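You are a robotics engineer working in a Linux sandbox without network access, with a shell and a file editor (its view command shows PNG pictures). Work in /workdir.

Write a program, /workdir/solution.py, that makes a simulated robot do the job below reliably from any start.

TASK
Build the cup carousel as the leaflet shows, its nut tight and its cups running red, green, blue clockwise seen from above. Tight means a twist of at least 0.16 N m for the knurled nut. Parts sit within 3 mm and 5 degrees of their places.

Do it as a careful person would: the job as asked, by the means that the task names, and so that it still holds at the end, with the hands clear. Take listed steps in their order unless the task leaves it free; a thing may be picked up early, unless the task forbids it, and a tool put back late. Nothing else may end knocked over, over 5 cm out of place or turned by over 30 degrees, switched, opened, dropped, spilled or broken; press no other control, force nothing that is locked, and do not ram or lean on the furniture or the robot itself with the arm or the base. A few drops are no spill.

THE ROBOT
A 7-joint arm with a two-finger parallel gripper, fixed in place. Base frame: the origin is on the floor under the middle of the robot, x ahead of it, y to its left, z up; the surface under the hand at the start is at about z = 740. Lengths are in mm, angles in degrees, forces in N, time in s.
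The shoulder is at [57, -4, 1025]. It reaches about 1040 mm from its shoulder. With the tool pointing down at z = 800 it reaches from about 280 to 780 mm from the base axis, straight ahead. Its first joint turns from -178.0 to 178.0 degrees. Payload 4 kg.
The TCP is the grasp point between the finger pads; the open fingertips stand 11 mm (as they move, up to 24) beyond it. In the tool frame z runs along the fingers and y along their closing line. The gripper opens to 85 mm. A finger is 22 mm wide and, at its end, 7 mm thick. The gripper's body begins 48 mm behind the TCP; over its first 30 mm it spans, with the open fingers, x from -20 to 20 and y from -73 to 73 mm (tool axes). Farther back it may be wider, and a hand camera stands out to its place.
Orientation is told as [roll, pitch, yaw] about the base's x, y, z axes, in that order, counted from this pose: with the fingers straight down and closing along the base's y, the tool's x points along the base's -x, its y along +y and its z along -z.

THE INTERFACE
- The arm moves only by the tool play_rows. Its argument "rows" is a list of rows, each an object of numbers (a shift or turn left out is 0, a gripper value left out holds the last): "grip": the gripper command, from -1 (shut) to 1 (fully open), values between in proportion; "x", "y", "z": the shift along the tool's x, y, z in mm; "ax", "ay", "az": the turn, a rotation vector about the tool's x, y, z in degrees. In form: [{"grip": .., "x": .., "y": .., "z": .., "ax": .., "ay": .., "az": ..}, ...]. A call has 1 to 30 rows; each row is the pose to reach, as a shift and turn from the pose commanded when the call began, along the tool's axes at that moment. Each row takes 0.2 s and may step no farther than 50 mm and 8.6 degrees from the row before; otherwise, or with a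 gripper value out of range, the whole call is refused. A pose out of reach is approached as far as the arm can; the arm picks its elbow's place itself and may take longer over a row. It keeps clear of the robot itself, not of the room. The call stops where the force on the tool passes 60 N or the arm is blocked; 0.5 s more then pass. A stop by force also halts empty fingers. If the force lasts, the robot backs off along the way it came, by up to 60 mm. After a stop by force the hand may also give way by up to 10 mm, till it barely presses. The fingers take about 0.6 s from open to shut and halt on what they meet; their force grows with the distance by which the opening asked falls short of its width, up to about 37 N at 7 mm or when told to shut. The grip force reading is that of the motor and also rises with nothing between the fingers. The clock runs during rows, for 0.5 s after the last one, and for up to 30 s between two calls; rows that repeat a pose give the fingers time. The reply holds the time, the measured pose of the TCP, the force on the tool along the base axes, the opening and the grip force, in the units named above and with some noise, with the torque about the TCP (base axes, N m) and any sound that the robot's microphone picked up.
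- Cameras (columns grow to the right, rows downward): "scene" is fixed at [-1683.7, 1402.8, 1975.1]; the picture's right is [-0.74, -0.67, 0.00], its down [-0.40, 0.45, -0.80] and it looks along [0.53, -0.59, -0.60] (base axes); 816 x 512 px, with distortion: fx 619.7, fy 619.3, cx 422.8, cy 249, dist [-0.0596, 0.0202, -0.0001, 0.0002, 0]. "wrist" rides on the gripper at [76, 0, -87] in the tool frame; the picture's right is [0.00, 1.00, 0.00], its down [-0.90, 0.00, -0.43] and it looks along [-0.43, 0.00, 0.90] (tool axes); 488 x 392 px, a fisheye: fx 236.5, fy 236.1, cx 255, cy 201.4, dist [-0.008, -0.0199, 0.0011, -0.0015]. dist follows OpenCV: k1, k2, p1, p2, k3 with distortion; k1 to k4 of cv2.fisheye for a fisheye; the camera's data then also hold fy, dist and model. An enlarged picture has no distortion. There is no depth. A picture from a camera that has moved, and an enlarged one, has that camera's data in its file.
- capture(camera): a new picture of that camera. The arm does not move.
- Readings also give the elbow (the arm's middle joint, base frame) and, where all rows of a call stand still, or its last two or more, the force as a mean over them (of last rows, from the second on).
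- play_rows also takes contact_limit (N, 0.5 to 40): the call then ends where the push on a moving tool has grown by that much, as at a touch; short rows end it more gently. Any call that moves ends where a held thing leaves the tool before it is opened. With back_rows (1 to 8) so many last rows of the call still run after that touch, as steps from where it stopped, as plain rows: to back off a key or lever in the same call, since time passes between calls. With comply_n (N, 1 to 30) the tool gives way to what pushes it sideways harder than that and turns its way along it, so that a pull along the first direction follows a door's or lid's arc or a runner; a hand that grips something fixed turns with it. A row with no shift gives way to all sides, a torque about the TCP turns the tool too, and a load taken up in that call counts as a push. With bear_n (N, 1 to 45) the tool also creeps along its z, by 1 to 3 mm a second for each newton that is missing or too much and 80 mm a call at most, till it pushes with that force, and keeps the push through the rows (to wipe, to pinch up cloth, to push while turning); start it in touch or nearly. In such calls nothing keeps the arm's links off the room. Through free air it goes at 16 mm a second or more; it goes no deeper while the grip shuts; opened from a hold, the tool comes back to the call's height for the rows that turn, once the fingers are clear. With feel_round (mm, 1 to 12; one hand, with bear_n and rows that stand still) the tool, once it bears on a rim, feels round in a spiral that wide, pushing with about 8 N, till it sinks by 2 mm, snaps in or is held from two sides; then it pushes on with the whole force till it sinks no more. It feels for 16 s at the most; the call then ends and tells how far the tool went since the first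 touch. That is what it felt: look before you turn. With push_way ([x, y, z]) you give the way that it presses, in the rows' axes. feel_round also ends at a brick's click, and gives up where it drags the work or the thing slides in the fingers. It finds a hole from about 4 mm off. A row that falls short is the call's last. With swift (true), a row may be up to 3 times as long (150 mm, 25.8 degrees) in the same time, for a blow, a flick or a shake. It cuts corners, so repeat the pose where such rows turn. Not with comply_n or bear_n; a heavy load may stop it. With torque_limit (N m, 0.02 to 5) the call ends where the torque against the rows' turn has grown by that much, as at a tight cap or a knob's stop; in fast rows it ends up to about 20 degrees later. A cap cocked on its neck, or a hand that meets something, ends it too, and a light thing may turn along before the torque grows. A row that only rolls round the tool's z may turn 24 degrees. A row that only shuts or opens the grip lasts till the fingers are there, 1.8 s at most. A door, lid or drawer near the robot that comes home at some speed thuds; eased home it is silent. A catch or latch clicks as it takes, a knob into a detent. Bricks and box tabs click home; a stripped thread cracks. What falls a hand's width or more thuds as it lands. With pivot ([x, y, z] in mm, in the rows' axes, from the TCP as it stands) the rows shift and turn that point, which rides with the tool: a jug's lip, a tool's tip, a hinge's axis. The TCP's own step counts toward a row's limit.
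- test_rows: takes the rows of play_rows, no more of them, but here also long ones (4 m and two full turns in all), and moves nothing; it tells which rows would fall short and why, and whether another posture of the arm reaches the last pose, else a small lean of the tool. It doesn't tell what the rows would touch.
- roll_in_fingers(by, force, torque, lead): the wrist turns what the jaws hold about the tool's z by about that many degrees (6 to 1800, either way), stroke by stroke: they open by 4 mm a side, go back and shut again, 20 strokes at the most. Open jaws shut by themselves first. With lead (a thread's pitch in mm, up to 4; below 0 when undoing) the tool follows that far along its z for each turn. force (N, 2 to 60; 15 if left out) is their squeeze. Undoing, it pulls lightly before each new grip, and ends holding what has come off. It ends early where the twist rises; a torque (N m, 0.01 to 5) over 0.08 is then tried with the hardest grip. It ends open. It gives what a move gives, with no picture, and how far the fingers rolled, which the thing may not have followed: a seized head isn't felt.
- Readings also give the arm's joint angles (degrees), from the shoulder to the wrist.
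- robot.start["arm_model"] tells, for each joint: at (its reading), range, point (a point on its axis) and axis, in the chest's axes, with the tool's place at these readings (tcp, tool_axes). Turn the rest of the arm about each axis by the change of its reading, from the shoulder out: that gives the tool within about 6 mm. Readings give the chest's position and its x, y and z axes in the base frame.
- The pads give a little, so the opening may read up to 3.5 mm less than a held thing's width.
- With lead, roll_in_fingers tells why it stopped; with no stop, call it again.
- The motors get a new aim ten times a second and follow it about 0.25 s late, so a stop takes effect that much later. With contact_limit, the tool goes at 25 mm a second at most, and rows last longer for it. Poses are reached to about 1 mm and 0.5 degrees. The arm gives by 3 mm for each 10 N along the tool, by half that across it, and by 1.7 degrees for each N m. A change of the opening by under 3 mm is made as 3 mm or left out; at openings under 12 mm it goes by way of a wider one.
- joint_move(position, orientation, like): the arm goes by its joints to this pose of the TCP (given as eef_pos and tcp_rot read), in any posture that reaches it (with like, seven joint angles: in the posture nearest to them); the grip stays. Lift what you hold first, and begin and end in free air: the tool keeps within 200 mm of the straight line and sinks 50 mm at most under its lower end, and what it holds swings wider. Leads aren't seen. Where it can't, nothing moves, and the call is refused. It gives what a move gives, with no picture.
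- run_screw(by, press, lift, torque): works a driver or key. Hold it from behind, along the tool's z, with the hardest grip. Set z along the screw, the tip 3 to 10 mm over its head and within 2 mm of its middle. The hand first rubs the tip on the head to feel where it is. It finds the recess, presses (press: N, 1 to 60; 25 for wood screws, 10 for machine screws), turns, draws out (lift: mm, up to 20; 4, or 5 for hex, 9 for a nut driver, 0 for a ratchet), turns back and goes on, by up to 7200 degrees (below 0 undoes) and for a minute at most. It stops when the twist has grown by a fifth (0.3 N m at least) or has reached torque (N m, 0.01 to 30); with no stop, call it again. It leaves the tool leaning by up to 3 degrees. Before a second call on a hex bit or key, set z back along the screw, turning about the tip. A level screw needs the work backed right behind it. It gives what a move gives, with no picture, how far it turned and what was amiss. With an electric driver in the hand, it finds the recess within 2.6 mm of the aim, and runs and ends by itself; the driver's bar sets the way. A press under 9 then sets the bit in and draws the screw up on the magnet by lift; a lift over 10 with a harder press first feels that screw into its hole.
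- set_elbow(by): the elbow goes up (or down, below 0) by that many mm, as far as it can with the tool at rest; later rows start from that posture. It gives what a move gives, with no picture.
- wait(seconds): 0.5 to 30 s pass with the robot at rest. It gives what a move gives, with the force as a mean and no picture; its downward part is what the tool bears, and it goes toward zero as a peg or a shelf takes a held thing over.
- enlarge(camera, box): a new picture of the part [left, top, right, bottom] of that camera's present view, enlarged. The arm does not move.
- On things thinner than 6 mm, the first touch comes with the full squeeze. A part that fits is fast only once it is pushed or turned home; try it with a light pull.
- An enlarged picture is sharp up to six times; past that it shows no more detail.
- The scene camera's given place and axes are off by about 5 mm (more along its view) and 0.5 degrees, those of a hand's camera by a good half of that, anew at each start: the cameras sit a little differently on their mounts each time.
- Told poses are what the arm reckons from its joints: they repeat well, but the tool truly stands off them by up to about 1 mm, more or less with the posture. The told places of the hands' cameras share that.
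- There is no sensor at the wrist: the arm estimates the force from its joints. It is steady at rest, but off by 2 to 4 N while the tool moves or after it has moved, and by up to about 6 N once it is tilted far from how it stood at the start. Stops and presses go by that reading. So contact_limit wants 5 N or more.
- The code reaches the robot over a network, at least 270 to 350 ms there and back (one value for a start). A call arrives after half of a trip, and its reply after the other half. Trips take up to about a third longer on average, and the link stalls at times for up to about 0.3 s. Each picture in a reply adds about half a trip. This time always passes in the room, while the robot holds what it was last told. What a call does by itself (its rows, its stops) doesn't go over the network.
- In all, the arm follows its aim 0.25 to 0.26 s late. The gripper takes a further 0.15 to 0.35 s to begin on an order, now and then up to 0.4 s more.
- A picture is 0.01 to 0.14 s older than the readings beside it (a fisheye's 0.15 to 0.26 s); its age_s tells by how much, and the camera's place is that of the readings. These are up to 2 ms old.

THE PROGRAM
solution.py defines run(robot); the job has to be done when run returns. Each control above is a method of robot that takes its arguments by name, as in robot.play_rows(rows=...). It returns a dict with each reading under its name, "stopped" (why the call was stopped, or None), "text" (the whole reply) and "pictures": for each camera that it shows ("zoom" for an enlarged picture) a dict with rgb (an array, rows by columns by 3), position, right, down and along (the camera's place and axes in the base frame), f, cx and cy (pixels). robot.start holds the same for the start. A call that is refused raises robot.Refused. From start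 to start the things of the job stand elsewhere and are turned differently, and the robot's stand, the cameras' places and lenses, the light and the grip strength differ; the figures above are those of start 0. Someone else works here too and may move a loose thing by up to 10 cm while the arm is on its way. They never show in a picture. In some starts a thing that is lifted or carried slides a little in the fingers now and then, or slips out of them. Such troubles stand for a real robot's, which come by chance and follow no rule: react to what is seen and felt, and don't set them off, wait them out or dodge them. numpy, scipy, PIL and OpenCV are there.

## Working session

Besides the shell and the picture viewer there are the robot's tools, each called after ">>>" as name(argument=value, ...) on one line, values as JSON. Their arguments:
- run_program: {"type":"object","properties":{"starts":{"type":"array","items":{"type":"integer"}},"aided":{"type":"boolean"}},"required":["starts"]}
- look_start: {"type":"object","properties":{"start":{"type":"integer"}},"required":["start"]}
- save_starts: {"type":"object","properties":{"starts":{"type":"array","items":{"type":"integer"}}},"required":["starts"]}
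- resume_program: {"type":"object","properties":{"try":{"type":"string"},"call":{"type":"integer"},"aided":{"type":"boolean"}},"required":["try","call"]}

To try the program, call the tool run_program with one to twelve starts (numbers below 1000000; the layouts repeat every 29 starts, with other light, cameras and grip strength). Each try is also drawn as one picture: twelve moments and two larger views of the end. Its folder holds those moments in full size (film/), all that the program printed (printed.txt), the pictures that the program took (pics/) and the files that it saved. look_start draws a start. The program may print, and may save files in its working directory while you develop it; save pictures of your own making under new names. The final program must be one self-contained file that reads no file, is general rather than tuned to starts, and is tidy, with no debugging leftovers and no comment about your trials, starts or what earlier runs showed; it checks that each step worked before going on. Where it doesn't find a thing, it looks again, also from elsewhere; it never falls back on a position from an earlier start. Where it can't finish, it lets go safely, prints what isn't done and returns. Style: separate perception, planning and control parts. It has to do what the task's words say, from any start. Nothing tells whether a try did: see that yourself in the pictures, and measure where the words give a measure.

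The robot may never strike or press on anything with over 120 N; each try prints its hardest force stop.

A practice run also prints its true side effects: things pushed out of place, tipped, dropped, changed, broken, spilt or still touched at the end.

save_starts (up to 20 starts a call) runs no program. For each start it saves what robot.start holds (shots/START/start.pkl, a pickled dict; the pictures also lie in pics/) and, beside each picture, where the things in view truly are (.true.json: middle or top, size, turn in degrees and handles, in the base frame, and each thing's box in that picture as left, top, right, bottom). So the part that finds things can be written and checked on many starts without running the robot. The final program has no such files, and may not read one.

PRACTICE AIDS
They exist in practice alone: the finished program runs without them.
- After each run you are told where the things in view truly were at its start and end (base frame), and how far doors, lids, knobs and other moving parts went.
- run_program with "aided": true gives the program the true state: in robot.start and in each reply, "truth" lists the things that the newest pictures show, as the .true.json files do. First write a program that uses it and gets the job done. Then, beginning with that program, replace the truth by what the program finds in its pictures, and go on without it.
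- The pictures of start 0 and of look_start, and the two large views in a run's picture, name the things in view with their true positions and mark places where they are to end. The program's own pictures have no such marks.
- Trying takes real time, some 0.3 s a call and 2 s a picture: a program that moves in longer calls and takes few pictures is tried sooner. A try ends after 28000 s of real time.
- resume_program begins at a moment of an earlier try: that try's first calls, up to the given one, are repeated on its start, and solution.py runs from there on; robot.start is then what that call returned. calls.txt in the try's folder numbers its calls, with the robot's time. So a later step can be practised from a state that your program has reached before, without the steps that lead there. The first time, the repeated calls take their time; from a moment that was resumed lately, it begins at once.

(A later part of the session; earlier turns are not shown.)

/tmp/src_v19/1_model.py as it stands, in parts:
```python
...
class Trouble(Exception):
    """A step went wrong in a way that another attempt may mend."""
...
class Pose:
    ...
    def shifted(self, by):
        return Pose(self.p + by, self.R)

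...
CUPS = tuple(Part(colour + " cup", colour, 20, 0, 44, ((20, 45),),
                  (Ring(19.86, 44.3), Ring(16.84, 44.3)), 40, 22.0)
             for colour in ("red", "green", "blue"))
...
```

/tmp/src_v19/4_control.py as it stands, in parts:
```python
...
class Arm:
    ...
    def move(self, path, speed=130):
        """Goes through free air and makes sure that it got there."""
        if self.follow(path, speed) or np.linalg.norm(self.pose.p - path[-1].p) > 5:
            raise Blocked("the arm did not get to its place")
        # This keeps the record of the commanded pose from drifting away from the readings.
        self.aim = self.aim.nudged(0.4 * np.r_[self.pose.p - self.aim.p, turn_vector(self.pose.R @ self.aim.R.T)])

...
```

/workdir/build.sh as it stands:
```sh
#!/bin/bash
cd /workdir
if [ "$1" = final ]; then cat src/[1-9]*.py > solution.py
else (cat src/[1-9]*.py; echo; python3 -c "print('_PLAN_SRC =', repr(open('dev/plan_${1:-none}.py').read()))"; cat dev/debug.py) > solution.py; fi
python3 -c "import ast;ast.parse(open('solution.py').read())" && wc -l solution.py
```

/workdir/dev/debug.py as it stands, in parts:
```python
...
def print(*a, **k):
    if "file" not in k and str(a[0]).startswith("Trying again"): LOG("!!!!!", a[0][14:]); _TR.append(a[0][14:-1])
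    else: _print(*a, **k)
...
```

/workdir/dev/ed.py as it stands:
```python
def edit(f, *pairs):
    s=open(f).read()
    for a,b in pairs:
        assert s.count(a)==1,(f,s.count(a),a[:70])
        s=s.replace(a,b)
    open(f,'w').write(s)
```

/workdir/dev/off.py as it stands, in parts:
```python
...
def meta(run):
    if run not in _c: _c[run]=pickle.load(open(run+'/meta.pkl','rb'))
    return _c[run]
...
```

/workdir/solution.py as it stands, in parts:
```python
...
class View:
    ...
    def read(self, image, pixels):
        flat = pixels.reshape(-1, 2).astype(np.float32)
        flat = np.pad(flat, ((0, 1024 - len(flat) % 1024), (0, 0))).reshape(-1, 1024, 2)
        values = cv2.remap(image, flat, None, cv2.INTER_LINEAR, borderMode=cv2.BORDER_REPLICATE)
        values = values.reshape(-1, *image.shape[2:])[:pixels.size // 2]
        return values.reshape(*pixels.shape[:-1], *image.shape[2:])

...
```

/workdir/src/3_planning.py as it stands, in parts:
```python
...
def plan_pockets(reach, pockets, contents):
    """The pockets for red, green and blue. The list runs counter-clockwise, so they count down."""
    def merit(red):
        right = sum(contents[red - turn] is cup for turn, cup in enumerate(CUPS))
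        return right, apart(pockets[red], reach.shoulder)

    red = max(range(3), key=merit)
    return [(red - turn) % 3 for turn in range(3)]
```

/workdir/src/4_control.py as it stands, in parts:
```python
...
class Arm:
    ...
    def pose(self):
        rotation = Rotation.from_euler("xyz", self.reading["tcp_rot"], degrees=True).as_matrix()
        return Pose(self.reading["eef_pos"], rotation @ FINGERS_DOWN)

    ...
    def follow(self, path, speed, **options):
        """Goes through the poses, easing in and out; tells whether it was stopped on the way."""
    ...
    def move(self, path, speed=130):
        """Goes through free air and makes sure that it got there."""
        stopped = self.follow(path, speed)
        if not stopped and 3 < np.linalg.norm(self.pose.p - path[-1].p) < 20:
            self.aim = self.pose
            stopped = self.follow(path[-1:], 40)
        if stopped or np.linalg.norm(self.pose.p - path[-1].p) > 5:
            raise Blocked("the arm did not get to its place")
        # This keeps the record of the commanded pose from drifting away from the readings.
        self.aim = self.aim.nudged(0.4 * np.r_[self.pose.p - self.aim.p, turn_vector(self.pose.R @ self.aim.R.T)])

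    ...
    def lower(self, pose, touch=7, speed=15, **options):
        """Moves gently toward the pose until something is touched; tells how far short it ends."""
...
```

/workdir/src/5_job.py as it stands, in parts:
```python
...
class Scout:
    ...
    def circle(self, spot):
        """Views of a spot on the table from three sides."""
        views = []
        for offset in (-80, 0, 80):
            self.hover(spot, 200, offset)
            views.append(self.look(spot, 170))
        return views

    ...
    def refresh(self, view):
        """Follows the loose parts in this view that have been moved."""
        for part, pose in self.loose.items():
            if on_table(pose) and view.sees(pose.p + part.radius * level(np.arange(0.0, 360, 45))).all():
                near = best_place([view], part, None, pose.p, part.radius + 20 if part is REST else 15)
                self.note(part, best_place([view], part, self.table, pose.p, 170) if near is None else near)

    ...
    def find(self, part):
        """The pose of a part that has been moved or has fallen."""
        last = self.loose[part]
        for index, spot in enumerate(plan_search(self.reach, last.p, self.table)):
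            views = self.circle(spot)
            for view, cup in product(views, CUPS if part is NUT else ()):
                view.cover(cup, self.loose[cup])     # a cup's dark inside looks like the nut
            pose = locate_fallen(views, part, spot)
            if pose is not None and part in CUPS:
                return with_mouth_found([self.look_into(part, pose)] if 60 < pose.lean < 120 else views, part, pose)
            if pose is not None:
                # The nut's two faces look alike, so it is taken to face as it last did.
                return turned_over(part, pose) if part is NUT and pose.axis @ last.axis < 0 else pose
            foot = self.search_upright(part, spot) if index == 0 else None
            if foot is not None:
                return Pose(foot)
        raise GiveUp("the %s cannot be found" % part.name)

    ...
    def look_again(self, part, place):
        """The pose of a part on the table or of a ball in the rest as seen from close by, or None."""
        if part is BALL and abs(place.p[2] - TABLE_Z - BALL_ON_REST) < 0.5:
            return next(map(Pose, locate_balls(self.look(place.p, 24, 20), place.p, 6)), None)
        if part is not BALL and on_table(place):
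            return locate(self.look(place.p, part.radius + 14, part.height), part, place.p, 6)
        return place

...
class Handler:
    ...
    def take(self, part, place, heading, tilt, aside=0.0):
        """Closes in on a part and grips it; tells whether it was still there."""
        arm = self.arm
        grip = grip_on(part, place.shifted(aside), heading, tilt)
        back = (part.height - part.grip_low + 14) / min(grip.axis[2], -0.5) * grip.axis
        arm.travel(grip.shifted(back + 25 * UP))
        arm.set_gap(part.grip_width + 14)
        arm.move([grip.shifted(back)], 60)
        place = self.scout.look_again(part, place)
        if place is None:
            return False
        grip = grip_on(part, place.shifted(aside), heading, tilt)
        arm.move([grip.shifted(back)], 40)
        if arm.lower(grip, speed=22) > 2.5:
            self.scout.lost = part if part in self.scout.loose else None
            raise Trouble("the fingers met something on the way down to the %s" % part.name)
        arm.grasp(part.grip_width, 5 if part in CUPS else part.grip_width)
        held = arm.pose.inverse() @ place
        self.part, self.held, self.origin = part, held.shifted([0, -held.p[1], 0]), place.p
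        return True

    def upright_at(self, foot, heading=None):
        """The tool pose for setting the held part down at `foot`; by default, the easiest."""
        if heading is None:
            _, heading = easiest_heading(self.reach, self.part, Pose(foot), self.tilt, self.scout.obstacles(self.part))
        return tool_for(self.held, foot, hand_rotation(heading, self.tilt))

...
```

```bash
cd /workdir && grep -v '^    fit' runs/032_start1069/log.txt | sed -n '/^#386 /,/^#432 /p' | grep -v 'PIC\|set_gap' | cut -c1-200 | head -50; cd dev; python3 - <<'E'
from off import *
M=meta('/workdir/runs/032_start1069')['meta']
last=None
for n in sorted(M):
    s=[(t['name'][-3:],t['centre'],t['tilt']) for t in M[n]['truth'] if t['name'] in('knurled nut',) or 'cup' in t['name'] and abs(t['centre'][0]-441)<40]
    if s!=last and 200<n<450: print(n,s)
    last=s
E
```

```text
#387 874.1 play {'rows': 4} [524.7, 331.6, 796.7] F [0.2, -1.2, 0.2] g 43.5 0.0 j [35, 45, 5, 91, -17, 36, -55]  move<take<retrieve
#388 875.5 play {'rows': 3} [524.8, 331.8, 797.0] F [0.1, -1.2, 0.3] g 43.5 0.0 j [35, 45, 5, 91, -17, 36, -55]  move<take<retrieve
#389 877.9 play {'rows': 8, 'contact_limit': 7} [526.7, 336.6, 771.9] F [-1.1, -2.7, 0.6] g 43.5 0.1 j [35, 48, 5, 91, -18, 33, -54]  lower<take<retrieve
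    plan_parking [529.57, 339.78, 740.0]
    plan_grip ('nut', [87.3, 95.2, 60.0])
    plan_grip ('nut', [83.3, 110.1, 60.0])
    plan_grip ('nut', [57.1, 125.1, 60.0])
    plan_grip ('nut', [52.0, 140.1, 60.0])
    plan_grip ('nut', [20.5, 155.2, 60.0])
    plan_grip ('nut', [39.0, -83.4, 60.0])
    plan_grip ('nut', [32.1, -68.4, 60.0])
    plan_grip ('nut', [48.4, -53.3, 60.0])
    plan_grip ('nut', [58.5, -38.3, 60.0])
    plan_grip ('nut', [73.3, -23.4, 60.0])
#391 885.2 play {'rows': 21} [526.3, 336.3, 889.8] F [-0.3, -0.8, -0.4] g 28.9 44.3 j [37, 37, 8, 86, -15, 48, -58]  move<park<retrieve
#392 890.1 play {'rows': 20} [527.1, 343.1, 889.4] F [-0.9, -1.7, 0.4] g 28.9 43.6 j [28, 47, -14, 66, 6, 70, 19]  move<park<retrieve
#393 894.9 play {'rows': 20} [527.1, 346.4, 790.9] F [-0.2, -1.0, 0.0] g 28.9 43.7 j [25, 54, -22, 74, 21, 56, 60]  move<park<retrieve
#394 897.3 play {'rows': 8, 'contact_limit': 6} [527.3, 346.8, 773.0] F [-1.0, -0.9, 2.3] g 28.9 43.5 j [25, 55, -22, 75, 22, 54, 59]  lower<park<retrieve
#396 900.8 play {'rows': 6} [527.1, 346.3, 816.9] F [-1.6, -2.0, 0.0] g 41.5 0.1 j [25, 52, -23, 74, 21, 59, 60]  move<release<park<retrieve
===== turntable lost nut [None, None, None] [574.59, 467.83, 740.0]
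#397 905.2 play {'rows': 18} [526.7, 346.7, 907.3] F [0.5, -0.8, 0.3] g 41.5 0.1 j [33, 43, -7, 68, 5, 68, 0]  move<travel<hover<circle<find
#398 909.6 play {'rows': 18} [526.5, 348.1, 940.3] F [-0.8, -0.7, -0.6] g 41.5 0.0 j [43, 42, 12, 65, -9, 74, -74]  move<travel<hover<circle<find
#401 916.5 play {'rows': 17} [526.4, 348.3, 940.1] F [-1.0, -1.3, 0.3] g 84.7 0.0 j [34, 42, -6, 64, 5, 74, -3]  move<travel<hover<circle<find
#403 921.2 play {'rows': 17} [527.4, 347.6, 939.5] F [-0.3, -0.1, 0.7] g 84.7 0.0 j [25, 44, -25, 64, 18, 75, 69]  move<travel<hover<circle<find
    locate_fallen ('nut', [527.0, 348.0, 740.0], '[480.14, 370.49, 747.59] lean 86.4')
    plan_grip ('nut', [82.8, -32.0, 90.0])
#405 932.0 play {'rows': 17} [502.8, 359.4, 907.1] F [0.2, -0.4, -0.4] g 84.7 0.2 j [36, 44, -6, 68, 5, 71, -5]  move<travel<take<retrieve
#406 936.3 play {'rows': 17} [481.9, 370.4, 818.6] F [0.7, -0.6, 0.6] g 84.7 0.0 j [44, 48, 8, 76, -10, 59, -63]  move<travel<take<retrieve
#408 939.8 play {'rows': 4} [482.9, 371.0, 804.3] F [-2.9, -3.7, 18.4] g 44.9 4.1 j [44, 50, 8, 76, -11, 58, -63]  move<take<retrieve
#409 941.7 play {'rows': 3} [482.3, 370.7, 781.8] F [-0.4, -2.2, 0.3] g 43.5 0.1 j [44, 52, 8, 77, -11, 54, -63]  move<take<retrieve
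!!!!! the arm did not get to its place.
#410 944.4 play {'rows': 9} [482.6, 369.7, 880.0] F [-1.5, 0.1, -0.8] g 43.5 0.0 j [44, 44, 9, 72, -10, 67, -64]  rise<recover<_build
#411 946.4 play {'rows': 6} [481.9, 369.8, 945.0] F [-1.6, -0.7, 0.4] g 43.5 0.1 j [44, 40, 9, 67, -9, 76, -65]  rise<untangle<recover<_build
#412 949.8 play {'rows': 13} [481.4, 369.5, 1099.3] F [-0.3, -1.5, 0.3] g 43.5 0.0 j [42, 36, 3, 46, -2, 98, -38]  untangle<recover<_build
#413 953.8 join {} [353.3, 257.0, 1100.1] F [-0.1, -0.8, 0.0] g 43.5 0.0 j [40, -10, -1, 113, -1, 47, 1]  untangle<recover<_build
===== turntable lost nut [None, None, None] [574.59, 467.83, 740.0]
#414 958.2 play {'rows': 18} [467.0, 377.4, 939.8] F [-1.6, -0.5, -0.4] g 43.5 0.0 j [42, 38, -1, 72, 1, 70, -80]  move<travel<hover<circle<find
#417 964.5 play {'rows': 17} [466.5, 378.4, 939.9] F [-0.1, -0.8, -0.6] g 85.3 0.0 j [33, 40, -20, 71, 14, 71, -10]  move<travel<hover<circle<find
#419 969.3 play {'rows': 17} [467.0, 378.6, 939.8] F [-0.5, -0.1, -0.4] g 85.3 0.1 j [24, 44, -38, 71, 27, 74, 62]  move<travel<hover<circle<find
    locate_fallen ('nut', [466.0, 379.0, 740.0], '[534.54, 336.86, 753.51] lean 86.9')
    plan_grip ('nut', [22.5, -68.1, 60.0])
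#421 981.0 play {'rows': 21} [506.9, 343.1, 908.6] F [-0.2, -0.6, 0.8] g 85.3 0.0 j [30, 56, -14, 46, 5, 96, -19]  move<travel<take<retrieve
#422 986.0 play {'rows': 21} [542.8, 311.0, 817.7] F [0.3, -0.6, 0.4] g 85.3 0.0 j [10, 52, -10, 82, -32, 53, -65]  move<travel<take<retrieve
#424 989.7 play {'rows': 4} [543.4, 311.4, 792.9] F [-1.2, -0.7, -0.4] g 43.5 0.0 j [10, 54, -11, 82, -32, 50, -63]  move<take<retrieve
#425 991.1 play {'rows': 3} [543.3, 311.5, 792.9] F [-1.2, -0.7, -0.3] g 43.5 0.0 j [10, 54, -11, 82, -32, 50, -63]  move<take<retrieve
#426 993.8 play {'rows': 9, 'contact_limit': 7} [537.0, 326.9, 766.8] F [0.8, -0.3, 1.3] g 43.5 0.0 j [11, 56, -11, 83, -33, 47, -62]  lower<take<retrieve
    plan_parking [528.63, 341.71, 740.0]
#428 1000.4 play {'rows': 22} [537.0, 326.9, 889.5] F [0.3, -1.3, 0.5] g 29.9 44.0 j [12, 45, -9, 79, -31, 60, -71]  move<park<retrieve
#429 1004.5 play {'rows': 16} [521.6, 341.6, 889.6] F [0.0, -1.8, 0.5] g 29.9 43.9 j [66, 45, 21, 82, 25, 55, -102]  move<park<retrieve
#430 1008.5 play {'rows': 16} [515.9, 347.3, 781.3] F [-0.8, -2.9, -0.3] g 29.9 44.0 j [87, 68, 36, 94, 47, 38, -135]  move<park<retrieve
242 [('cup', [441.0, 378.0, 762.0], 0), ('nut', [419.0, 449.0, 748.0], 0)]
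261 [('cup', [441.0, 378.0, 762.0], 0), ('nut', [435.0, 451.0, 772.0], 0)]
271 [('cup', [441.0, 378.0, 762.0], 0), ('nut', [516.0, 457.0, 795.0], 180)]
291 [('cup', [456.0, 376.0, 762.0], 0), ('nut', [516.0, 457.0, 795.0], 180)]
331 [('cup', [456.0, 376.0, 762.0], 0), ('nut', [446.0, 467.0, 748.0], 180)]
343 [('cup', [456.0, 376.0, 762.0], 0), ('nut', [446.0, 468.0, 776.0], 180)]
346 [('cup', [456.0, 376.0, 762.0], 0), ('nut', [573.0, 469.0, 832.0], 180)]
360 []
379 [('cup', [456.0, 376.0, 762.0], 0), ('nut', [524.0, 345.0, 754.0], 90)]
400 [('cup', [456.0, 376.0, 762.0], 0), ('nut', [533.0, 344.0, 754.0], 90)]
416 [('cup', [457.0, 386.0, 762.0], 0), ('nut', [533.0, 344.0, 754.0], 90)]
437 [('cup', [457.0, 387.0, 762.0], 0), ('nut', [527.0, 344.0, 748.0], 0)]
449 [('cup', [457.0, 387.0, 762.0], 0), ('nut', [526.0, 343.0, 777.0], 0)]
```

```bash
cd /workdir && python3 - <<'E'
import sys
sys.path.insert(0,'dev')
from ed import edit
edit('src/4_control.py',
('''        stopped = self.follow(path, speed)
        if not stopped and 3 < np.linalg.norm(self.pose.p - path[-1].p) < 20:
            self.aim = self.pose
            stopped = self.follow(path[-1:], 40)
        if stopped or np.linalg.norm(self.pose.p - path[-1].p) > 5:
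''','''        if self.follow(path, speed) or np.linalg.norm(self.pose.p - path[-1].p) > 5:
'''))
edit('src/5_job.py',
('''            views = self.circle(spot)
            for view, cup in product''','''            views = self.circle(spot)
            self.refresh(views[1])
            for view, cup in product'''),
('''        arm.move([grip.shifted(back)], 60)
        place = self.scout.look_again(part, place)
''','''        self.reach_down(part, grip.shifted(back), 9)
        place = self.scout.look_again(part, place)
'''),
('''        if arm.lower(grip, speed=22) > 2.5:
            self.scout.lost = part if part in self.scout.loose else None
            raise Trouble("the fingers met something on the way down to the %s" % part.name)
''','''        self.reach_down(part, grip, 7)
'''),
('''    def upright_at(self''','''    def reach_down(self, part, pose, touch):
        if self.arm.lower(pose, touch, 22) > 2.5:
            self.scout.lost = part if part in self.scout.loose else None
            raise Trouble("the fingers met something on the way down to the %s" % part.name)

    def upright_at(self'''))
E
grep -h 'lower<take' runs/03[0-2]*/log.txt | grep -c . ; grep -h 'lower<take' runs/03[0-2]*/log.txt | grep -c 'stopped in';  grep 'lower<take' runs/03[0-2]*/log.txt | grep 'stopped in' | cut -c1-200 | head -20
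```

```text
515
1
runs/032_start1073/log.txt:#343 859.4 play {'rows': 10, 'contact_limit': 7} [484.6, 197.8, 765.4] F [-0.7, -1.7, 2.5] g 54.0 0.1 j [18, 50, -5, 88, -4, 54, 0] stopped in row 10: the force on the tool 
```

```bash
cd /workdir && ./build.sh final && python3 - <<'E'
import ast,re,collections
src=open('solution.py').read(); t=ast.parse(src)
names=collections.Counter(re.findall(r'[A-Za-z_]\w*',src))
for n in ast.walk(t):
    if isinstance(n,(ast.FunctionDef,ast.ClassDef)) and names[n.name]<2: print('unused def',n.name)
    if isinstance(n,ast.alias) and names[(n.asname or n.name).split('.')[0]]<2: print('unused import',n.name)
    if isinstance(n,ast.Name) and isinstance(n.ctx,ast.Store) and names[n.id]<2: print('unused name',n.id)
    if isinstance(n,ast.Attribute) and isinstance(n.ctx,ast.Store) and names[n.attr]<2: print('unused attr',n.attr)
    if isinstance(n,ast.FunctionDef):
        used={m.id for m in ast.walk(n) if isinstance(m,ast.Name) and isinstance(m.ctx,ast.Load)}
        for a in n.args.args:
            if a.arg not in used and a.arg!='self': print('unused arg',n.name,a.arg)
        for m in ast.walk(n):
            if isinstance(m,ast.Name) and isinstance(m.ctx,ast.Store) and m.id not in used and m.id!='_': print('unused local',n.name,m.id)
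print([ (i+1,len(l)) for i,l in enumerate(src.split('\n')) if len(l)>120])
print(max(len(l) for l in src.split('\n')))
E
grep -n '#' solution.py | grep -v '====' | cut -c1-170
```

```text
1871 solution.py
unused def run
unused def __matmul__
[]
119
17:# Models
120:    cue: str            # the way it stands out from the table, see View.cue
122:    near_edge: float    # height of its outline on the side that faces the camera
123:    far_edge: float     # and on the side that faces away
124:    solids: tuple       # (radius, height) of the cylinders that enclose it
125:    rings: tuple        # edges about its axis
127:    grip_low: float     # the fingertips go no lower than this
128:    sockets: tuple = ()  # holes or pockets, counter-clockwise
154:# A ball's rim mirrors what it lies on; this is the grey patch that is left in its middle.
158:# Heights of the parts' feet above the table in the finished carousel.
207:# Perception
736:# Planning
739:TRAVEL_HEIGHT = 115.0   # fingertips above the table when the empty hand travels
740:CLEAR_HEIGHT = 335.0    # and when it has to clear the leaflet as well
741:LOOK_BACK = 95.0        # how far behind a grip the hand stands to look
742:TILTS = (0, 8, 15, 22, 30, 38, 45, 52, 60)      # of grips with which a part can be stood up
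743:ODD_TILTS = (75, 90, -90, -105, -120, -128)     # and of those with which it can only be laid down
861:        # The leaflet stands behind the parts and leans back.
1039:        # The base lags a little behind the hand that draws it.
1061:# Control
1074:        self.grip = 1.0             # the last gripper command
1075:        self.load_width = None      # the width of what the fingers should be holding
1145:        # This keeps the record of the commanded pose from drifting away from the readings.
1224:# The job
1228:# Azimuths, distance from the shoulder and tilt of the overviews that make up a sweep.
1231:# Turn of the hand, height and sideways shift of the views that calibrate the camera.
1234:# A nut that comes tight after less turning than this has not reached its seat.
1246:        self.loose = {}         # part -> pose, for what is not yet fixed on the carousel
1247:        self.lost = None        # a loose part that has to be looked for
1248:        self.spare_balls = []   # feet of the balls on the rest
1249:        self.board = []         # the rest's exact shape, as solids
1250:        self.slips = []         # spots of the table over which a ball has slipped out, the latest first
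1251:        self.base = None        # the base's foot
1252:        self.top, self.top_pose = BASE, None    # the uppermost disc on the spindle
1253:        self.contents = []      # what sits in each of its holes or pockets
1255:    # ---- pictures ----
1290:    # ---- getting ready ----
1327:    # ---- loose parts ----
1357:                view.cover(cup, self.loose[cup])     # a cup's dark inside looks like the nut
1362:                # The nut's two faces look alike, so it is taken to face as it last did.
1413:    # ---- the carousel ----
1503:        self.part = self.held = None    # what is held, and its pose in the tool frame
1504:        self.origin = None              # where it was taken from
1672:        self.nut_turned = 0.0   # since it was put on the stud
1690:        # A disc that is well on the spindle slides the last few mm by itself.
1694:        self.arm.aim = self.arm.pose    # giving way has shifted the commanded pose
1771:            hand.check_grip()   # it also bears early if it has slid down in the fingers
1866:    except Exception as reason:     # whatever went wrong, the hand has to let go safely
```

```bash
cd /workdir && python3 - <<'E'
import sys
sys.path.insert(0,'dev')
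from ed import edit
edit('src/3_planning.py',
('sum(contents[red - turn] is cup for turn, cup in enumerate(CUPS))','sum(contents[red - rank] is cup for rank, cup in enumerate(CUPS))'),
('[(red - turn) % 3 for turn in range(3)]','[(red - rank) % 3 for rank in range(3)]'))
E
./build.sh none
```

```text
1966 solution.py
```

>>> run_program(starts=[1081,1082,1083,1084,1085,1086,1087,1088,1089,1090,1091,1092], aided=true)

```text
start 1081: the program ran to its end; ended at 787 s after 302 calls; force stops 0; side effects: none; picture: runs/033_start1081/film.png
truly, at the start (base frame, mm): carousel base middle [526.0, 253.0, 775.0], turned -92.0 degrees; ball cage middle [726.0, 451.0, 748.0], turned -144.0 degrees; bearing ball middle [534.0, 498.0, 761.0], turned -112.0 degrees; bearing ball middle [518.0, 459.0, 761.0], turned -112.0 degrees; bearing ball middle [503.0, 420.0, 761.0], turned -112.0 degrees; bearing ball middle [573.0, 483.0, 761.0], turned -112.0 degrees; bearing ball middle [557.0, 443.0, 761.0], turned -112.0 degrees; bearing ball middle [542.0, 404.0, 761.0], turned -112.0 degrees; turntable middle [640.0, 35.0, 752.0], turned -89.0 degrees; sorting cup middle [709.0, -135.0, 762.0], turned 95.0 degrees; sorting cup middle [562.0, -96.0, 762.0], turned 154.0 degrees; sorting cup middle [775.0, 637.0, 762.0], turned -152.0 degrees; knurled nut middle [510.0, 87.0, 748.0], turned -167.0 degrees; ball rest middle [538.0, 451.0, 747.0], turned -112.0 degrees
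truly, at the end (base frame, mm): carousel base middle [526.0, 253.0, 775.0], turned -92.0 degrees; ball cage middle [526.0, 254.0, 768.0], turned 164.0 degrees; turntable middle [526.0, 254.0, 789.0], turned -51.0 degrees; sorting cup middle [578.0, 234.0, 803.0], turned 130.0 degrees; sorting cup middle [483.0, 220.0, 803.0], turned -123.0 degrees; sorting cup middle [518.0, 310.0, 803.0], turned 140.0 degrees; knurled nut middle [526.0, 254.0, 810.0], turned 33.0 degrees; ball rest middle [538.0, 451.0, 747.0], turned -111.0 degrees; leaflet middle [935.0, 375.0, 873.0], turned -87.0 degrees
The carousel is built.
{} calls 302 pics 83 clock 786.7 cpu 41

start 1082: the program ran to its end; ended at 767 s after 303 calls; force stops 0; side effects: none; picture: runs/033_start1082/film.png
truly, at the start (base frame, mm): carousel base middle [570.0, 393.0, 775.0], turned -46.0 degrees; ball cage middle [466.0, 541.0, 748.0], turned 79.0 degrees; bearing ball middle [272.0, 420.0, 761.0], turned -51.0 degrees; bearing ball middle [299.0, 388.0, 761.0], turned -51.0 degrees; bearing ball middle [326.0, 355.0, 761.0], turned -51.0 degrees; bearing ball middle [305.0, 447.0, 761.0], turned -51.0 degrees; bearing ball middle [331.0, 414.0, 761.0], turned -51.0 degrees; bearing ball middle [358.0, 382.0, 761.0], turned -51.0 degrees; turntable middle [704.0, 241.0, 752.0], turned -44.0 degrees; sorting cup middle [591.0, 162.0, 762.0], turned -48.0 degrees; sorting cup middle [480.0, 182.0, 762.0], turned -33.0 degrees; sorting cup middle [495.0, 285.0, 762.0], turned -12.0 degrees; knurled nut middle [660.0, 67.0, 748.0], turned 134.0 degrees
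truly, at the end (base frame, mm): carousel base middle [570.0, 393.0, 775.0], turned -46.0 degrees; ball cage middle [570.0, 393.0, 768.0], turned 63.0 degrees; turntable middle [570.0, 393.0, 789.0], turned -28.0 degrees; sorting cup middle [626.0, 395.0, 803.0], turned 14.0 degrees; sorting cup middle [543.0, 344.0, 803.0], turned 24.0 degrees; sorting cup middle [540.0, 441.0, 803.0], turned -3.0 degrees; knurled nut middle [570.0, 393.0, 810.0], turned -15.0 degrees; leaflet middle [725.0, 647.0, 873.0], turned -44.0 degrees; ball rest middle [314.0, 401.0, 747.0], turned -50.0 degrees
The carousel is built.
{} calls 303 pics 83 clock 766.9 cpu 40

start 1083: the program ran to its end; ended at 796 s after 304 calls; force stops 0; side effects: none; picture: runs/033_start1083/film.png
truly, at the start (base frame, mm): carousel base middle [548.0, 411.0, 775.0], turned 43.0 degrees; ball cage middle [426.0, 682.0, 748.0], turned 82.0 degrees; bearing ball middle [308.0, 557.0, 761.0], turned -40.0 degrees; bearing ball middle [341.0, 530.0, 761.0], turned -40.0 degrees; bearing ball middle [373.0, 503.0, 761.0], turned -40.0 degrees; bearing ball middle [335.0, 589.0, 761.0], turned -40.0 degrees; bearing ball middle [367.0, 562.0, 761.0], turned -40.0 degrees; bearing ball middle [400.0, 535.0, 761.0], turned -40.0 degrees; turntable middle [724.0, 236.0, 752.0], turned 143.0 degrees; sorting cup middle [408.0, 345.0, 762.0], turned -19.0 degrees; sorting cup middle [518.0, 251.0, 762.0], turned -122.0 degrees; sorting cup middle [239.0, 682.0, 762.0], turned -49.0 degrees; knurled nut middle [270.0, 472.0, 748.0], turned 1.0 degrees
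truly, at the end (base frame, mm): carousel base middle [548.0, 411.0, 775.0], turned 43.0 degrees; turntable middle [548.0, 411.0, 789.0], turned 163.0 degrees; sorting cup middle [564.0, 465.0, 803.0], turned 23.0 degrees; sorting cup middle [586.0, 371.0, 803.0], turned -115.0 degrees; sorting cup middle [493.0, 399.0, 803.0], turned -85.0 degrees; knurled nut middle [547.0, 411.0, 810.0], turned -38.0 degrees; leaflet middle [800.0, 557.0, 873.0], turned -26.0 degrees; ball rest middle [354.0, 546.0, 747.0], turned -39.0 degrees
The carousel is built.
{} calls 304 pics 83 clock 796.1 cpu 41

start 1084: the program ran to its end; ended at 778 s after 303 calls; force stops 0; side effects: none; picture: runs/033_start1084/film.png
truly, at the start (base frame, mm): carousel base middle [632.0, 150.0, 775.0], turned -45.0 degrees; ball cage middle [510.0, 48.0, 748.0], turned 142.0 degrees; bearing ball middle [406.0, 240.0, 761.0], turned -39.0 degrees; bearing ball middle [439.0, 213.0, 761.0], turned -39.0 degrees; bearing ball middle [471.0, 187.0, 761.0], turned -39.0 degrees; bearing ball middle [433.0, 273.0, 761.0], turned -39.0 degrees; bearing ball middle [465.0, 246.0, 761.0], turned -39.0 degrees; bearing ball middle [498.0, 219.0, 761.0], turned -39.0 degrees; turntable middle [852.0, 0.0, 752.0], turned 71.0 degrees; sorting cup middle [680.0, 312.0, 762.0], turned 76.0 degrees; sorting cup middle [668.0, -104.0, 762.0], turned 177.0 degrees; sorting cup middle [529.0, 395.0, 762.0], turned 175.0 degrees; knurled nut middle [716.0, -171.0, 748.0], turned -46.0 degrees; white plug middle [264.0, 392.0, 747.0], turned -45.0 degrees; blue plug middle [230.0, 428.0, 747.0], turned -45.0 degrees; ball rest middle [452.0, 230.0, 747.0], turned -39.0 degrees
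truly, at the end (base frame, mm): carousel base middle [632.0, 150.0, 775.0], turned -45.0 degrees; turntable middle [632.0, 151.0, 789.0], turned 87.0 degrees; sorting cup middle [688.0, 148.0, 803.0], turned 63.0 degrees; sorting cup middle [601.0, 104.0, 803.0], turned -149.0 degrees; sorting cup middle [606.0, 201.0, 803.0], turned 95.0 degrees; knurled nut middle [631.0, 151.0, 810.0], turned 164.0 degrees; ball rest middle [450.0, 230.0, 747.0], turned -39.0 degrees; leaflet middle [896.0, 342.0, 873.0], turned -41.0 degrees
The carousel is built.
{} calls 303 pics 83 clock 777.9 cpu 41

start 1085: the program ran to its end; ended at 757 s after 295 calls; force stops 0; side effects: none; picture: runs/033_start1085/film.png
truly, at the start (base frame, mm): carousel base middle [526.0, 522.0, 775.0], turned -53.0 degrees; ball cage middle [279.0, 765.0, 748.0], turned -57.0 degrees; bearing ball middle [314.0, 607.0, 761.0], turned -52.0 degrees; bearing ball middle [340.0, 573.0, 761.0], turned -52.0 degrees; bearing ball middle [365.0, 540.0, 761.0], turned -52.0 degrees; bearing ball middle [347.0, 632.0, 761.0], turned -52.0 degrees; bearing ball middle [373.0, 599.0, 761.0], turned -52.0 degrees; turntable middle [678.0, 272.0, 752.0], turned 115.0 degrees; sorting cup middle [362.0, 359.0, 762.0], turned -140.0 degrees; sorting cup middle [509.0, 214.0, 762.0], turned 104.0 degrees; sorting cup middle [310.0, 471.0, 762.0], turned 28.0 degrees; knurled nut middle [509.0, 361.0, 748.0], turned 39.0 degrees; ball rest middle [356.0, 586.0, 747.0], turned -52.0 degrees
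truly, at the end (base frame, mm): carousel base middle [526.0, 522.0, 775.0], turned -53.0 degrees; ball cage middle [525.0, 522.0, 768.0], turned -83.0 degrees; turntable middle [526.0, 522.0, 789.0], turned 137.0 degrees; sorting cup middle [563.0, 564.0, 803.0], turned 173.0 degrees; sorting cup middle [542.0, 469.0, 803.0], turned -162.0 degrees; sorting cup middle [471.0, 535.0, 803.0], turned -56.0 degrees; knurled nut middle [526.0, 522.0, 810.0], turned -131.0 degrees; ball rest middle [357.0, 587.0, 747.0], turned -52.0 degrees; leaflet middle [713.0, 706.0, 873.0], turned -33.0 degrees
The carousel is built.
{} calls 295 pics 83 clock 756.8 cpu 42

start 1086: the program ran to its end; ended at 795 s after 301 calls; force stops 0; side effects: none; picture: runs/033_start1086/film.png
truly, at the start (base frame, mm): carousel base middle [599.0, 386.0, 775.0], turned -111.0 degrees; ball cage middle [434.0, 586.0, 748.0], turned 99.0 degrees; bearing ball middle [242.0, 442.0, 761.0], turned -23.0 degrees; bearing ball middle [281.0, 425.0, 761.0], turned -23.0 degrees; bearing ball middle [319.0, 409.0, 761.0], turned -23.0 degrees; bearing ball middle [258.0, 480.0, 761.0], turned -23.0 degrees; bearing ball middle [297.0, 464.0, 761.0], turned -23.0 degrees; bearing ball middle [336.0, 448.0, 761.0], turned -23.0 degrees; turntable middle [760.0, 214.0, 752.0], turned 141.0 degrees; sorting cup middle [574.0, 177.0, 762.0], turned -112.0 degrees; sorting cup middle [721.0, 55.0, 762.0], turned 42.0 degrees; sorting cup middle [293.0, 744.0, 762.0], turned 160.0 degrees; knurled nut middle [477.0, 200.0, 748.0], turned 92.0 degrees
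truly, at the end (base frame, mm): carousel base middle [599.0, 386.0, 775.0], turned -111.0 degrees; turntable middle [599.0, 386.0, 789.0], turned 158.0 degrees; sorting cup middle [620.0, 439.0, 803.0], turned -47.0 degrees; sorting cup middle [634.0, 342.0, 803.0], turned 23.0 degrees; sorting cup middle [543.0, 379.0, 803.0], turned 126.0 degrees; knurled nut middle [600.0, 386.0, 810.0], turned -78.0 degrees; leaflet middle [715.0, 672.0, 873.0], turned -52.0 degrees; ball rest middle [289.0, 445.0, 747.0], turned -23.0 degrees
The carousel is built.
{} calls 301 pics 83 clock 794.9 cpu 41

start 1087: the program ran to its end; ended at 816 s after 312 calls; force stops 0; side effects: none; picture: runs/033_start1087/film.png
truly, at the start (base frame, mm): carousel base middle [547.0, 490.0, 775.0], turned -75.0 degrees; ball cage middle [403.0, 712.0, 748.0], turned 142.0 degrees; bearing ball middle [260.0, 474.0, 761.0], turned -32.0 degrees; bearing ball middle [296.0, 451.0, 761.0], turned -32.0 degrees; bearing ball middle [331.0, 429.0, 761.0], turned -32.0 degrees; bearing ball middle [283.0, 509.0, 761.0], turned -32.0 degrees; bearing ball middle [318.0, 487.0, 761.0], turned -32.0 degrees; bearing ball middle [354.0, 464.0, 761.0], turned -32.0 degrees; turntable middle [798.0, 202.0, 752.0], turned -76.0 degrees; sorting cup middle [666.0, 82.0, 762.0], turned 180.0 degrees; sorting cup middle [509.0, 265.0, 762.0], turned 125.0 degrees; sorting cup middle [237.0, 660.0, 762.0], turned 6.0 degrees; knurled nut middle [695.0, 319.0, 748.0], turned 38.0 degrees; ball rest middle [307.0, 469.0, 747.0], turned -32.0 degrees
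truly, at the end (base frame, mm): carousel base middle [547.0, 490.0, 775.0], turned -75.0 degrees; turntable middle [547.0, 490.0, 789.0], turned -46.0 degrees; sorting cup middle [534.0, 545.0, 803.0], turned -83.0 degrees; sorting cup middle [600.0, 474.0, 803.0], turned 166.0 degrees; sorting cup middle [507.0, 451.0, 803.0], turned -24.0 degrees; knurled nut middle [547.0, 490.0, 810.0], turned -124.0 degrees; ball rest middle [307.0, 469.0, 747.0], turned -32.0 degrees; leaflet middle [758.0, 692.0, 873.0], turned -42.0 degrees
The carousel is built.
{'the arm did not get to its place': 1} calls 312 pics 87 clock 815.5 cpu 43

start 1088: the program ran to its end; ended at 821 s after 317 calls; force stops 0; side effects: none; picture: runs/033_start1088/film.png
truly, at the start (base frame, mm): carousel base middle [599.0, 492.0, 775.0], turned 131.0 degrees; ball cage middle [409.0, 707.0, 748.0], turned 177.0 degrees; bearing ball middle [337.0, 410.0, 761.0], turned -49.0 degrees; bearing ball middle [364.0, 378.0, 761.0], turned -49.0 degrees; bearing ball middle [392.0, 347.0, 761.0], turned -49.0 degrees; bearing ball middle [369.0, 438.0, 761.0], turned -49.0 degrees; bearing ball middle [396.0, 406.0, 761.0], turned -49.0 degrees; bearing ball middle [424.0, 374.0, 761.0], turned -49.0 degrees; turntable middle [704.0, 304.0, 752.0], turned -138.0 degrees; sorting cup middle [524.0, 269.0, 762.0], turned 129.0 degrees; sorting cup middle [720.0, 132.0, 762.0], turned -93.0 degrees; sorting cup middle [258.0, 612.0, 762.0], turned 57.0 degrees; knurled nut middle [488.0, 425.0, 748.0], turned 83.0 degrees
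truly, at the end (base frame, mm): carousel base middle [589.0, 452.0, 775.0], turned 134.0 degrees; ball cage middle [590.0, 452.0, 768.0], turned 148.0 degrees; turntable middle [590.0, 451.0, 789.0], turned -122.0 degrees; sorting cup middle [639.0, 478.0, 803.0], turned 167.0 degrees; sorting cup middle [588.0, 395.0, 803.0], turned -38.0 degrees; sorting cup middle [542.0, 482.0, 803.0], turned -15.0 degrees; knurled nut middle [590.0, 451.0, 810.0], turned -131.0 degrees; ball rest middle [381.0, 392.0, 747.0], turned -49.0 degrees; leaflet middle [812.0, 611.0, 873.0], turned -59.0 degrees
The carousel is built.
{} calls 317 pics 85 clock 820.7 cpu 41

start 1089: the program ran to its end; ended at 734 s after 293 calls; force stops 0; side effects: none; picture: runs/033_start1089/film.png
truly, at the start (base frame, mm): carousel base middle [505.0, 333.0, 775.0], turned -124.0 degrees; ball cage middle [428.0, 541.0, 748.0], turned -61.0 degrees; bearing ball middle [307.0, 285.0, 761.0], turned -49.0 degrees; bearing ball middle [334.0, 253.0, 761.0], turned -49.0 degrees; bearing ball middle [362.0, 221.0, 761.0], turned -49.0 degrees; bearing ball middle [339.0, 312.0, 761.0], turned -49.0 degrees; bearing ball middle [366.0, 280.0, 761.0], turned -49.0 degrees; bearing ball middle [394.0, 248.0, 761.0], turned -49.0 degrees; turntable middle [715.0, 153.0, 752.0], turned -52.0 degrees; sorting cup middle [605.0, 55.0, 762.0], turned 69.0 degrees; sorting cup middle [528.0, 101.0, 762.0], turned 88.0 degrees; sorting cup middle [378.0, 665.0, 762.0], turned -93.0 degrees; knurled nut middle [650.0, -20.0, 748.0], turned 92.0 degrees
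truly, at the end (base frame, mm): carousel base middle [505.0, 333.0, 775.0], turned -124.0 degrees; turntable middle [505.0, 333.0, 789.0], turned -31.0 degrees; sorting cup middle [561.0, 333.0, 803.0], turned 141.0 degrees; sorting cup middle [476.0, 286.0, 803.0], turned 156.0 degrees; sorting cup middle [477.0, 383.0, 803.0], turned -85.0 degrees; knurled nut middle [505.0, 333.0, 810.0], turned -50.0 degrees; ball rest middle [350.0, 266.0, 747.0], turned -49.0 degrees; leaflet middle [814.0, 460.0, 873.0], turned -46.0 degrees
The carousel is built.
{} calls 293 pics 83 clock 733.9 cpu 41

start 1090: the program ran to its end; ended at 1010 s after 415 calls; force stops 0; side effects: none; picture: runs/033_start1090/film.png
truly, at the start (base frame, mm): carousel base middle [453.0, 390.0, 775.0], turned 12.0 degrees; ball cage middle [383.0, 640.0, 748.0], turned -45.0 degrees; bearing ball middle [231.0, 521.0, 761.0], turned -70.0 degrees; bearing ball middle [245.0, 481.0, 761.0], turned -70.0 degrees; bearing ball middle [260.0, 442.0, 761.0], turned -70.0 degrees; bearing ball middle [270.0, 535.0, 761.0], turned -70.0 degrees; bearing ball middle [285.0, 496.0, 761.0], turned -70.0 degrees; bearing ball middle [299.0, 457.0, 761.0], turned -70.0 degrees; turntable middle [663.0, 212.0, 752.0], turned -111.0 degrees; sorting cup middle [406.0, 231.0, 762.0], turned 87.0 degrees; sorting cup middle [534.0, 116.0, 762.0], turned -48.0 degrees; sorting cup middle [248.0, 706.0, 762.0], turned -83.0 degrees; knurled nut middle [607.0, 473.0, 748.0], turned -93.0 degrees; ball rest middle [265.0, 489.0, 747.0], turned -70.0 degrees
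truly, at the end (base frame, mm): carousel base middle [453.0, 391.0, 775.0], turned 12.0 degrees; turntable middle [453.0, 391.0, 789.0], turned -78.0 degrees; sorting cup middle [469.0, 444.0, 803.0], turned 144.0 degrees; sorting cup middle [490.0, 349.0, 803.0], turned -23.0 degrees; sorting cup middle [398.0, 378.0, 803.0], turned -65.0 degrees; knurled nut middle [452.0, 390.0, 810.0], turned 93.0 degrees; ball rest middle [266.0, 489.0, 747.0], turned -70.0 degrees; leaflet middle [752.0, 581.0, 873.0], turned -57.0 degrees
The carousel is built.
{'a part slipped out of the fingers': 1} calls 415 pics 112 clock 1009.5 cpu 50

start 1091: the program ran to its end; ended at 844 s after 326 calls; force stops 0; side effects: none; picture: runs/033_start1091/film.png
truly, at the start (base frame, mm): carousel base middle [587.0, 308.0, 775.0], turned 161.0 degrees; ball cage middle [390.0, 576.0, 748.0], turned 82.0 degrees; bearing ball middle [351.0, 253.0, 761.0], turned -38.0 degrees; bearing ball middle [384.0, 227.0, 761.0], turned -38.0 degrees; bearing ball middle [417.0, 201.0, 761.0], turned -38.0 degrees; bearing ball middle [377.0, 286.0, 761.0], turned -38.0 degrees; bearing ball middle [410.0, 260.0, 761.0], turned -38.0 degrees; bearing ball middle [443.0, 234.0, 761.0], turned -38.0 degrees; turntable middle [808.0, 97.0, 752.0], turned -48.0 degrees; sorting cup middle [621.0, 80.0, 762.0], turned -119.0 degrees; sorting cup middle [557.0, 128.0, 762.0], turned -110.0 degrees; sorting cup middle [296.0, 336.0, 762.0], turned -154.0 degrees; knurled nut middle [577.0, -3.0, 748.0], turned 120.0 degrees
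truly, at the end (base frame, mm): carousel base middle [587.0, 308.0, 775.0], turned 161.0 degrees; ball cage middle [588.0, 308.0, 768.0], turned 52.0 degrees; turntable middle [587.0, 308.0, 789.0], turned -25.0 degrees; sorting cup middle [643.0, 313.0, 803.0], turned -54.0 degrees; sorting cup middle [564.0, 257.0, 803.0], turned -37.0 degrees; sorting cup middle [556.0, 354.0, 803.0], turned -174.0 degrees; knurled nut middle [587.0, 308.0, 810.0], turned -27.0 degrees; leaflet middle [736.0, 517.0, 873.0], turned -43.0 degrees; ball rest middle [398.0, 243.0, 747.0], turned -38.0 degrees
The carousel is built.
{'a part slipped out of the fingers': 1} calls 326 pics 94 clock 843.5 cpu 45

start 1092: the program ran to its end; ended at 882 s after 346 calls; force stops 0; side effects: none; picture: runs/033_start1092/film.png
truly, at the start (base frame, mm): carousel base middle [455.0, 469.0, 775.0], turned -45.0 degrees; ball cage middle [332.0, 674.0, 748.0], turned -49.0 degrees; bearing ball middle [194.0, 558.0, 761.0], turned -48.0 degrees; bearing ball middle [222.0, 527.0, 761.0], turned -48.0 degrees; bearing ball middle [250.0, 496.0, 761.0], turned -48.0 degrees; bearing ball middle [226.0, 586.0, 761.0], turned -48.0 degrees; bearing ball middle [254.0, 555.0, 761.0], turned -48.0 degrees; bearing ball middle [282.0, 523.0, 761.0], turned -48.0 degrees; turntable middle [618.0, 342.0, 752.0], turned -34.0 degrees; sorting cup middle [560.0, 172.0, 762.0], turned 176.0 degrees; sorting cup middle [574.0, 511.0, 762.0], turned -149.0 degrees; sorting cup middle [299.0, 433.0, 762.0], turned -44.0 degrees; knurled nut middle [508.0, 258.0, 748.0], turned 16.0 degrees
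truly, at the end (base frame, mm): carousel base middle [455.0, 469.0, 775.0], turned -45.0 degrees; ball cage middle [455.0, 469.0, 768.0], turned -70.0 degrees; turntable middle [455.0, 469.0, 789.0], turned -16.0 degrees; sorting cup middle [509.0, 483.0, 803.0], turned -111.0 degrees; sorting cup middle [440.0, 415.0, 803.0], turned 3.0 degrees; sorting cup middle [416.0, 509.0, 803.0], turned -51.0 degrees; knurled nut middle [455.0, 469.0, 810.0], turned -144.0 degrees; ball rest middle [238.0, 541.0, 747.0], turned -48.0 degrees; leaflet middle [755.0, 577.0, 873.0], turned -38.0 degrees
The carousel is built.
{'a part slipped out of the fingers': 2} calls 346 pics 94 clock 881.5 cpu 46
```

```bash
cd /workdir && grep -v '^    fit' runs/033_start1087/log.txt | grep -B6 '!!!!!' | cut -c1-260; echo; grep -v '^    fit' runs/033_start1090/log.txt | grep -B3 '!!!!!' | cut -c1-200;  grep -E '^=====|locate_fallen|plan_parking|mirror|!!!!!' runs/033_start1090/log.txt | cut -c1-130 | tail -n +9
```

```text
    locate_held ('ball cage', 'SLID [0.0, -0.1, 0.1] turn [-0.2, 0.6, -0.1]')
#41 87.6 play {'rows': 3} [545.6, 489.4, 846.3] F [-0.4, -1.3, -5.2] g 28.4 25.6 j [44, 48, -4, 75, 5, 36, -4]  move<settle<set_onto<mount_disc
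#42 89.1 play {'rows': 3} [545.8, 489.5, 846.8] F [-0.2, -1.3, -5.3] g 28.4 25.9 j [44, 48, -4, 74, 5, 36, -4]  move<settle<set_onto<mount_disc
#43 93.9 play {'rows': 20, 'contact_limit': 14, 'comply_n': 2} [543.7, 489.2, 794.2] F [1.9, -1.1, -0.7] g 28.4 25.5 j [48, 51, 2, 83, 8, 20, -8]  lower<set_onto<mount_disc
#44 96.2 play {'rows': {'grip': -0.0117647058823529}} [543.8, 489.5, 794.3] F [-1.7, -1.6, 0.8] g 42.4 0.0 j [48, 51, 2, 83, 8, 21, -8]  set_gap<release<mount_disc<_build
#45 98.3 play {'rows': 6} [533.6, 483.5, 836.2] F [-2.8, -1.4, -0.1] g 42.4 0.0 j [48, 46, 2, 84, 8, 24, -8]  move<release<mount_disc
!!!!! the arm did not get to its place.

    plan_carry [[470, 444, 65], [470, 458, 65], [470, 471, 65], [470, 484, 65], [469, 498, 65], [469, 511, 53], [469, 524, 34]]
#323 831.7 play {'rows': 5} [470.3, 443.8, 850.9] F [2.5, 1.2, -1.3] g 35.3 0.1 j [43, 45, -7, 76, 6, 51, -4] stopped in row 5: the held thing left the tool; the commanded pose is  move<carry<park<ret
#324 832.8 play {'rows': {'grip': -0.17647058823529416}} [470.3, 443.9, 850.8] F [2.4, 1.0, -1.3] g 35.3 0.0 j [43, 45, -7, 76, 6, 51, -4]  move<carry<park<retrieve
!!!!! a part slipped out of the fingers.
===== turntable lost None [None, None, None] [453.06, 390.79, 740.0]
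===== turntable lost None [None, None, None] [452.17, 390.91, 740.0]
===== turntable lost None ['red cup', None, None] [452.52, 390.9, 740.0]
===== turntable lost None ['red cup', None, 'green cup'] [452.54, 391.06, 740.0]
===== turntable lost red cup [None, None, None] [452.55, 390.86, 740.0]
    locate_fallen ('red cup', [470.0, 444.0, 740.0], '[469.44, 444.24, 779.99] lean 0.8')
    plan_parking [469.36, 524.32, 740.0]
!!!!! a part slipped out of the fingers.
===== turntable lost red cup [None, None, None] [452.55, 390.86, 740.0]
    locate_fallen ('red cup', [470.0, 444.0, 740.0], '[469.9, 443.54, 780.2] lean 0.8')
    plan_parking [510.12, 513.33, 740.0]
===== turntable lost None [None, 'blue cup', 'green cup'] [452.34, 390.82, 740.0]
===== turntable lost red cup [None, None, None] [452.76, 391.0, 740.0]
    locate_fallen ('red cup', [470.0, 445.0, 740.0], '[469.69, 444.29, 780.17] lean 0.6')
    plan_parking [469.89, 524.1, 740.0]
===== turntable lost None [None, 'blue cup', 'green cup'] [452.44, 390.88, 740.0]
===== turntable lost None ['red cup', 'blue cup', 'green cup'] [452.73, 390.78, 740.0]
```

```bash
cd /workdir; ls; ls runs | tail -20; cat build.sh; wc -l src/*
```

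```text
build.sh
dev
pics
runs
shots
solution.py
src
start0
032_start1073
032_start1074
032_start1075
032_start1076
032_start1077
032_start1078
032_start1079
032_start1080
033_start1081
033_start1082
033_start1083
033_start1084
033_start1085
033_start1086
033_start1087
033_start1088
033_start1089
033_start1090
033_start1091
033_start1092
#!/bin/bash
cd /workdir
if [ "$1" = final ]; then cat src/[1-9]*.py > solution.py
else (cat src/[1-9]*.py; echo; python3 -c "print('_PLAN_SRC =', repr(open('dev/plan_${1:-none}.py').read()))"; cat dev/debug.py) > solution.py; fi
python3 -c "import ast;ast.parse(open('solution.py').read())" && wc -l solution.py
  203 src/1_model.py
  529 src/2_perception.py
  325 src/3_planning.py
  163 src/4_control.py
  651 src/5_job.py
 1871 total
```

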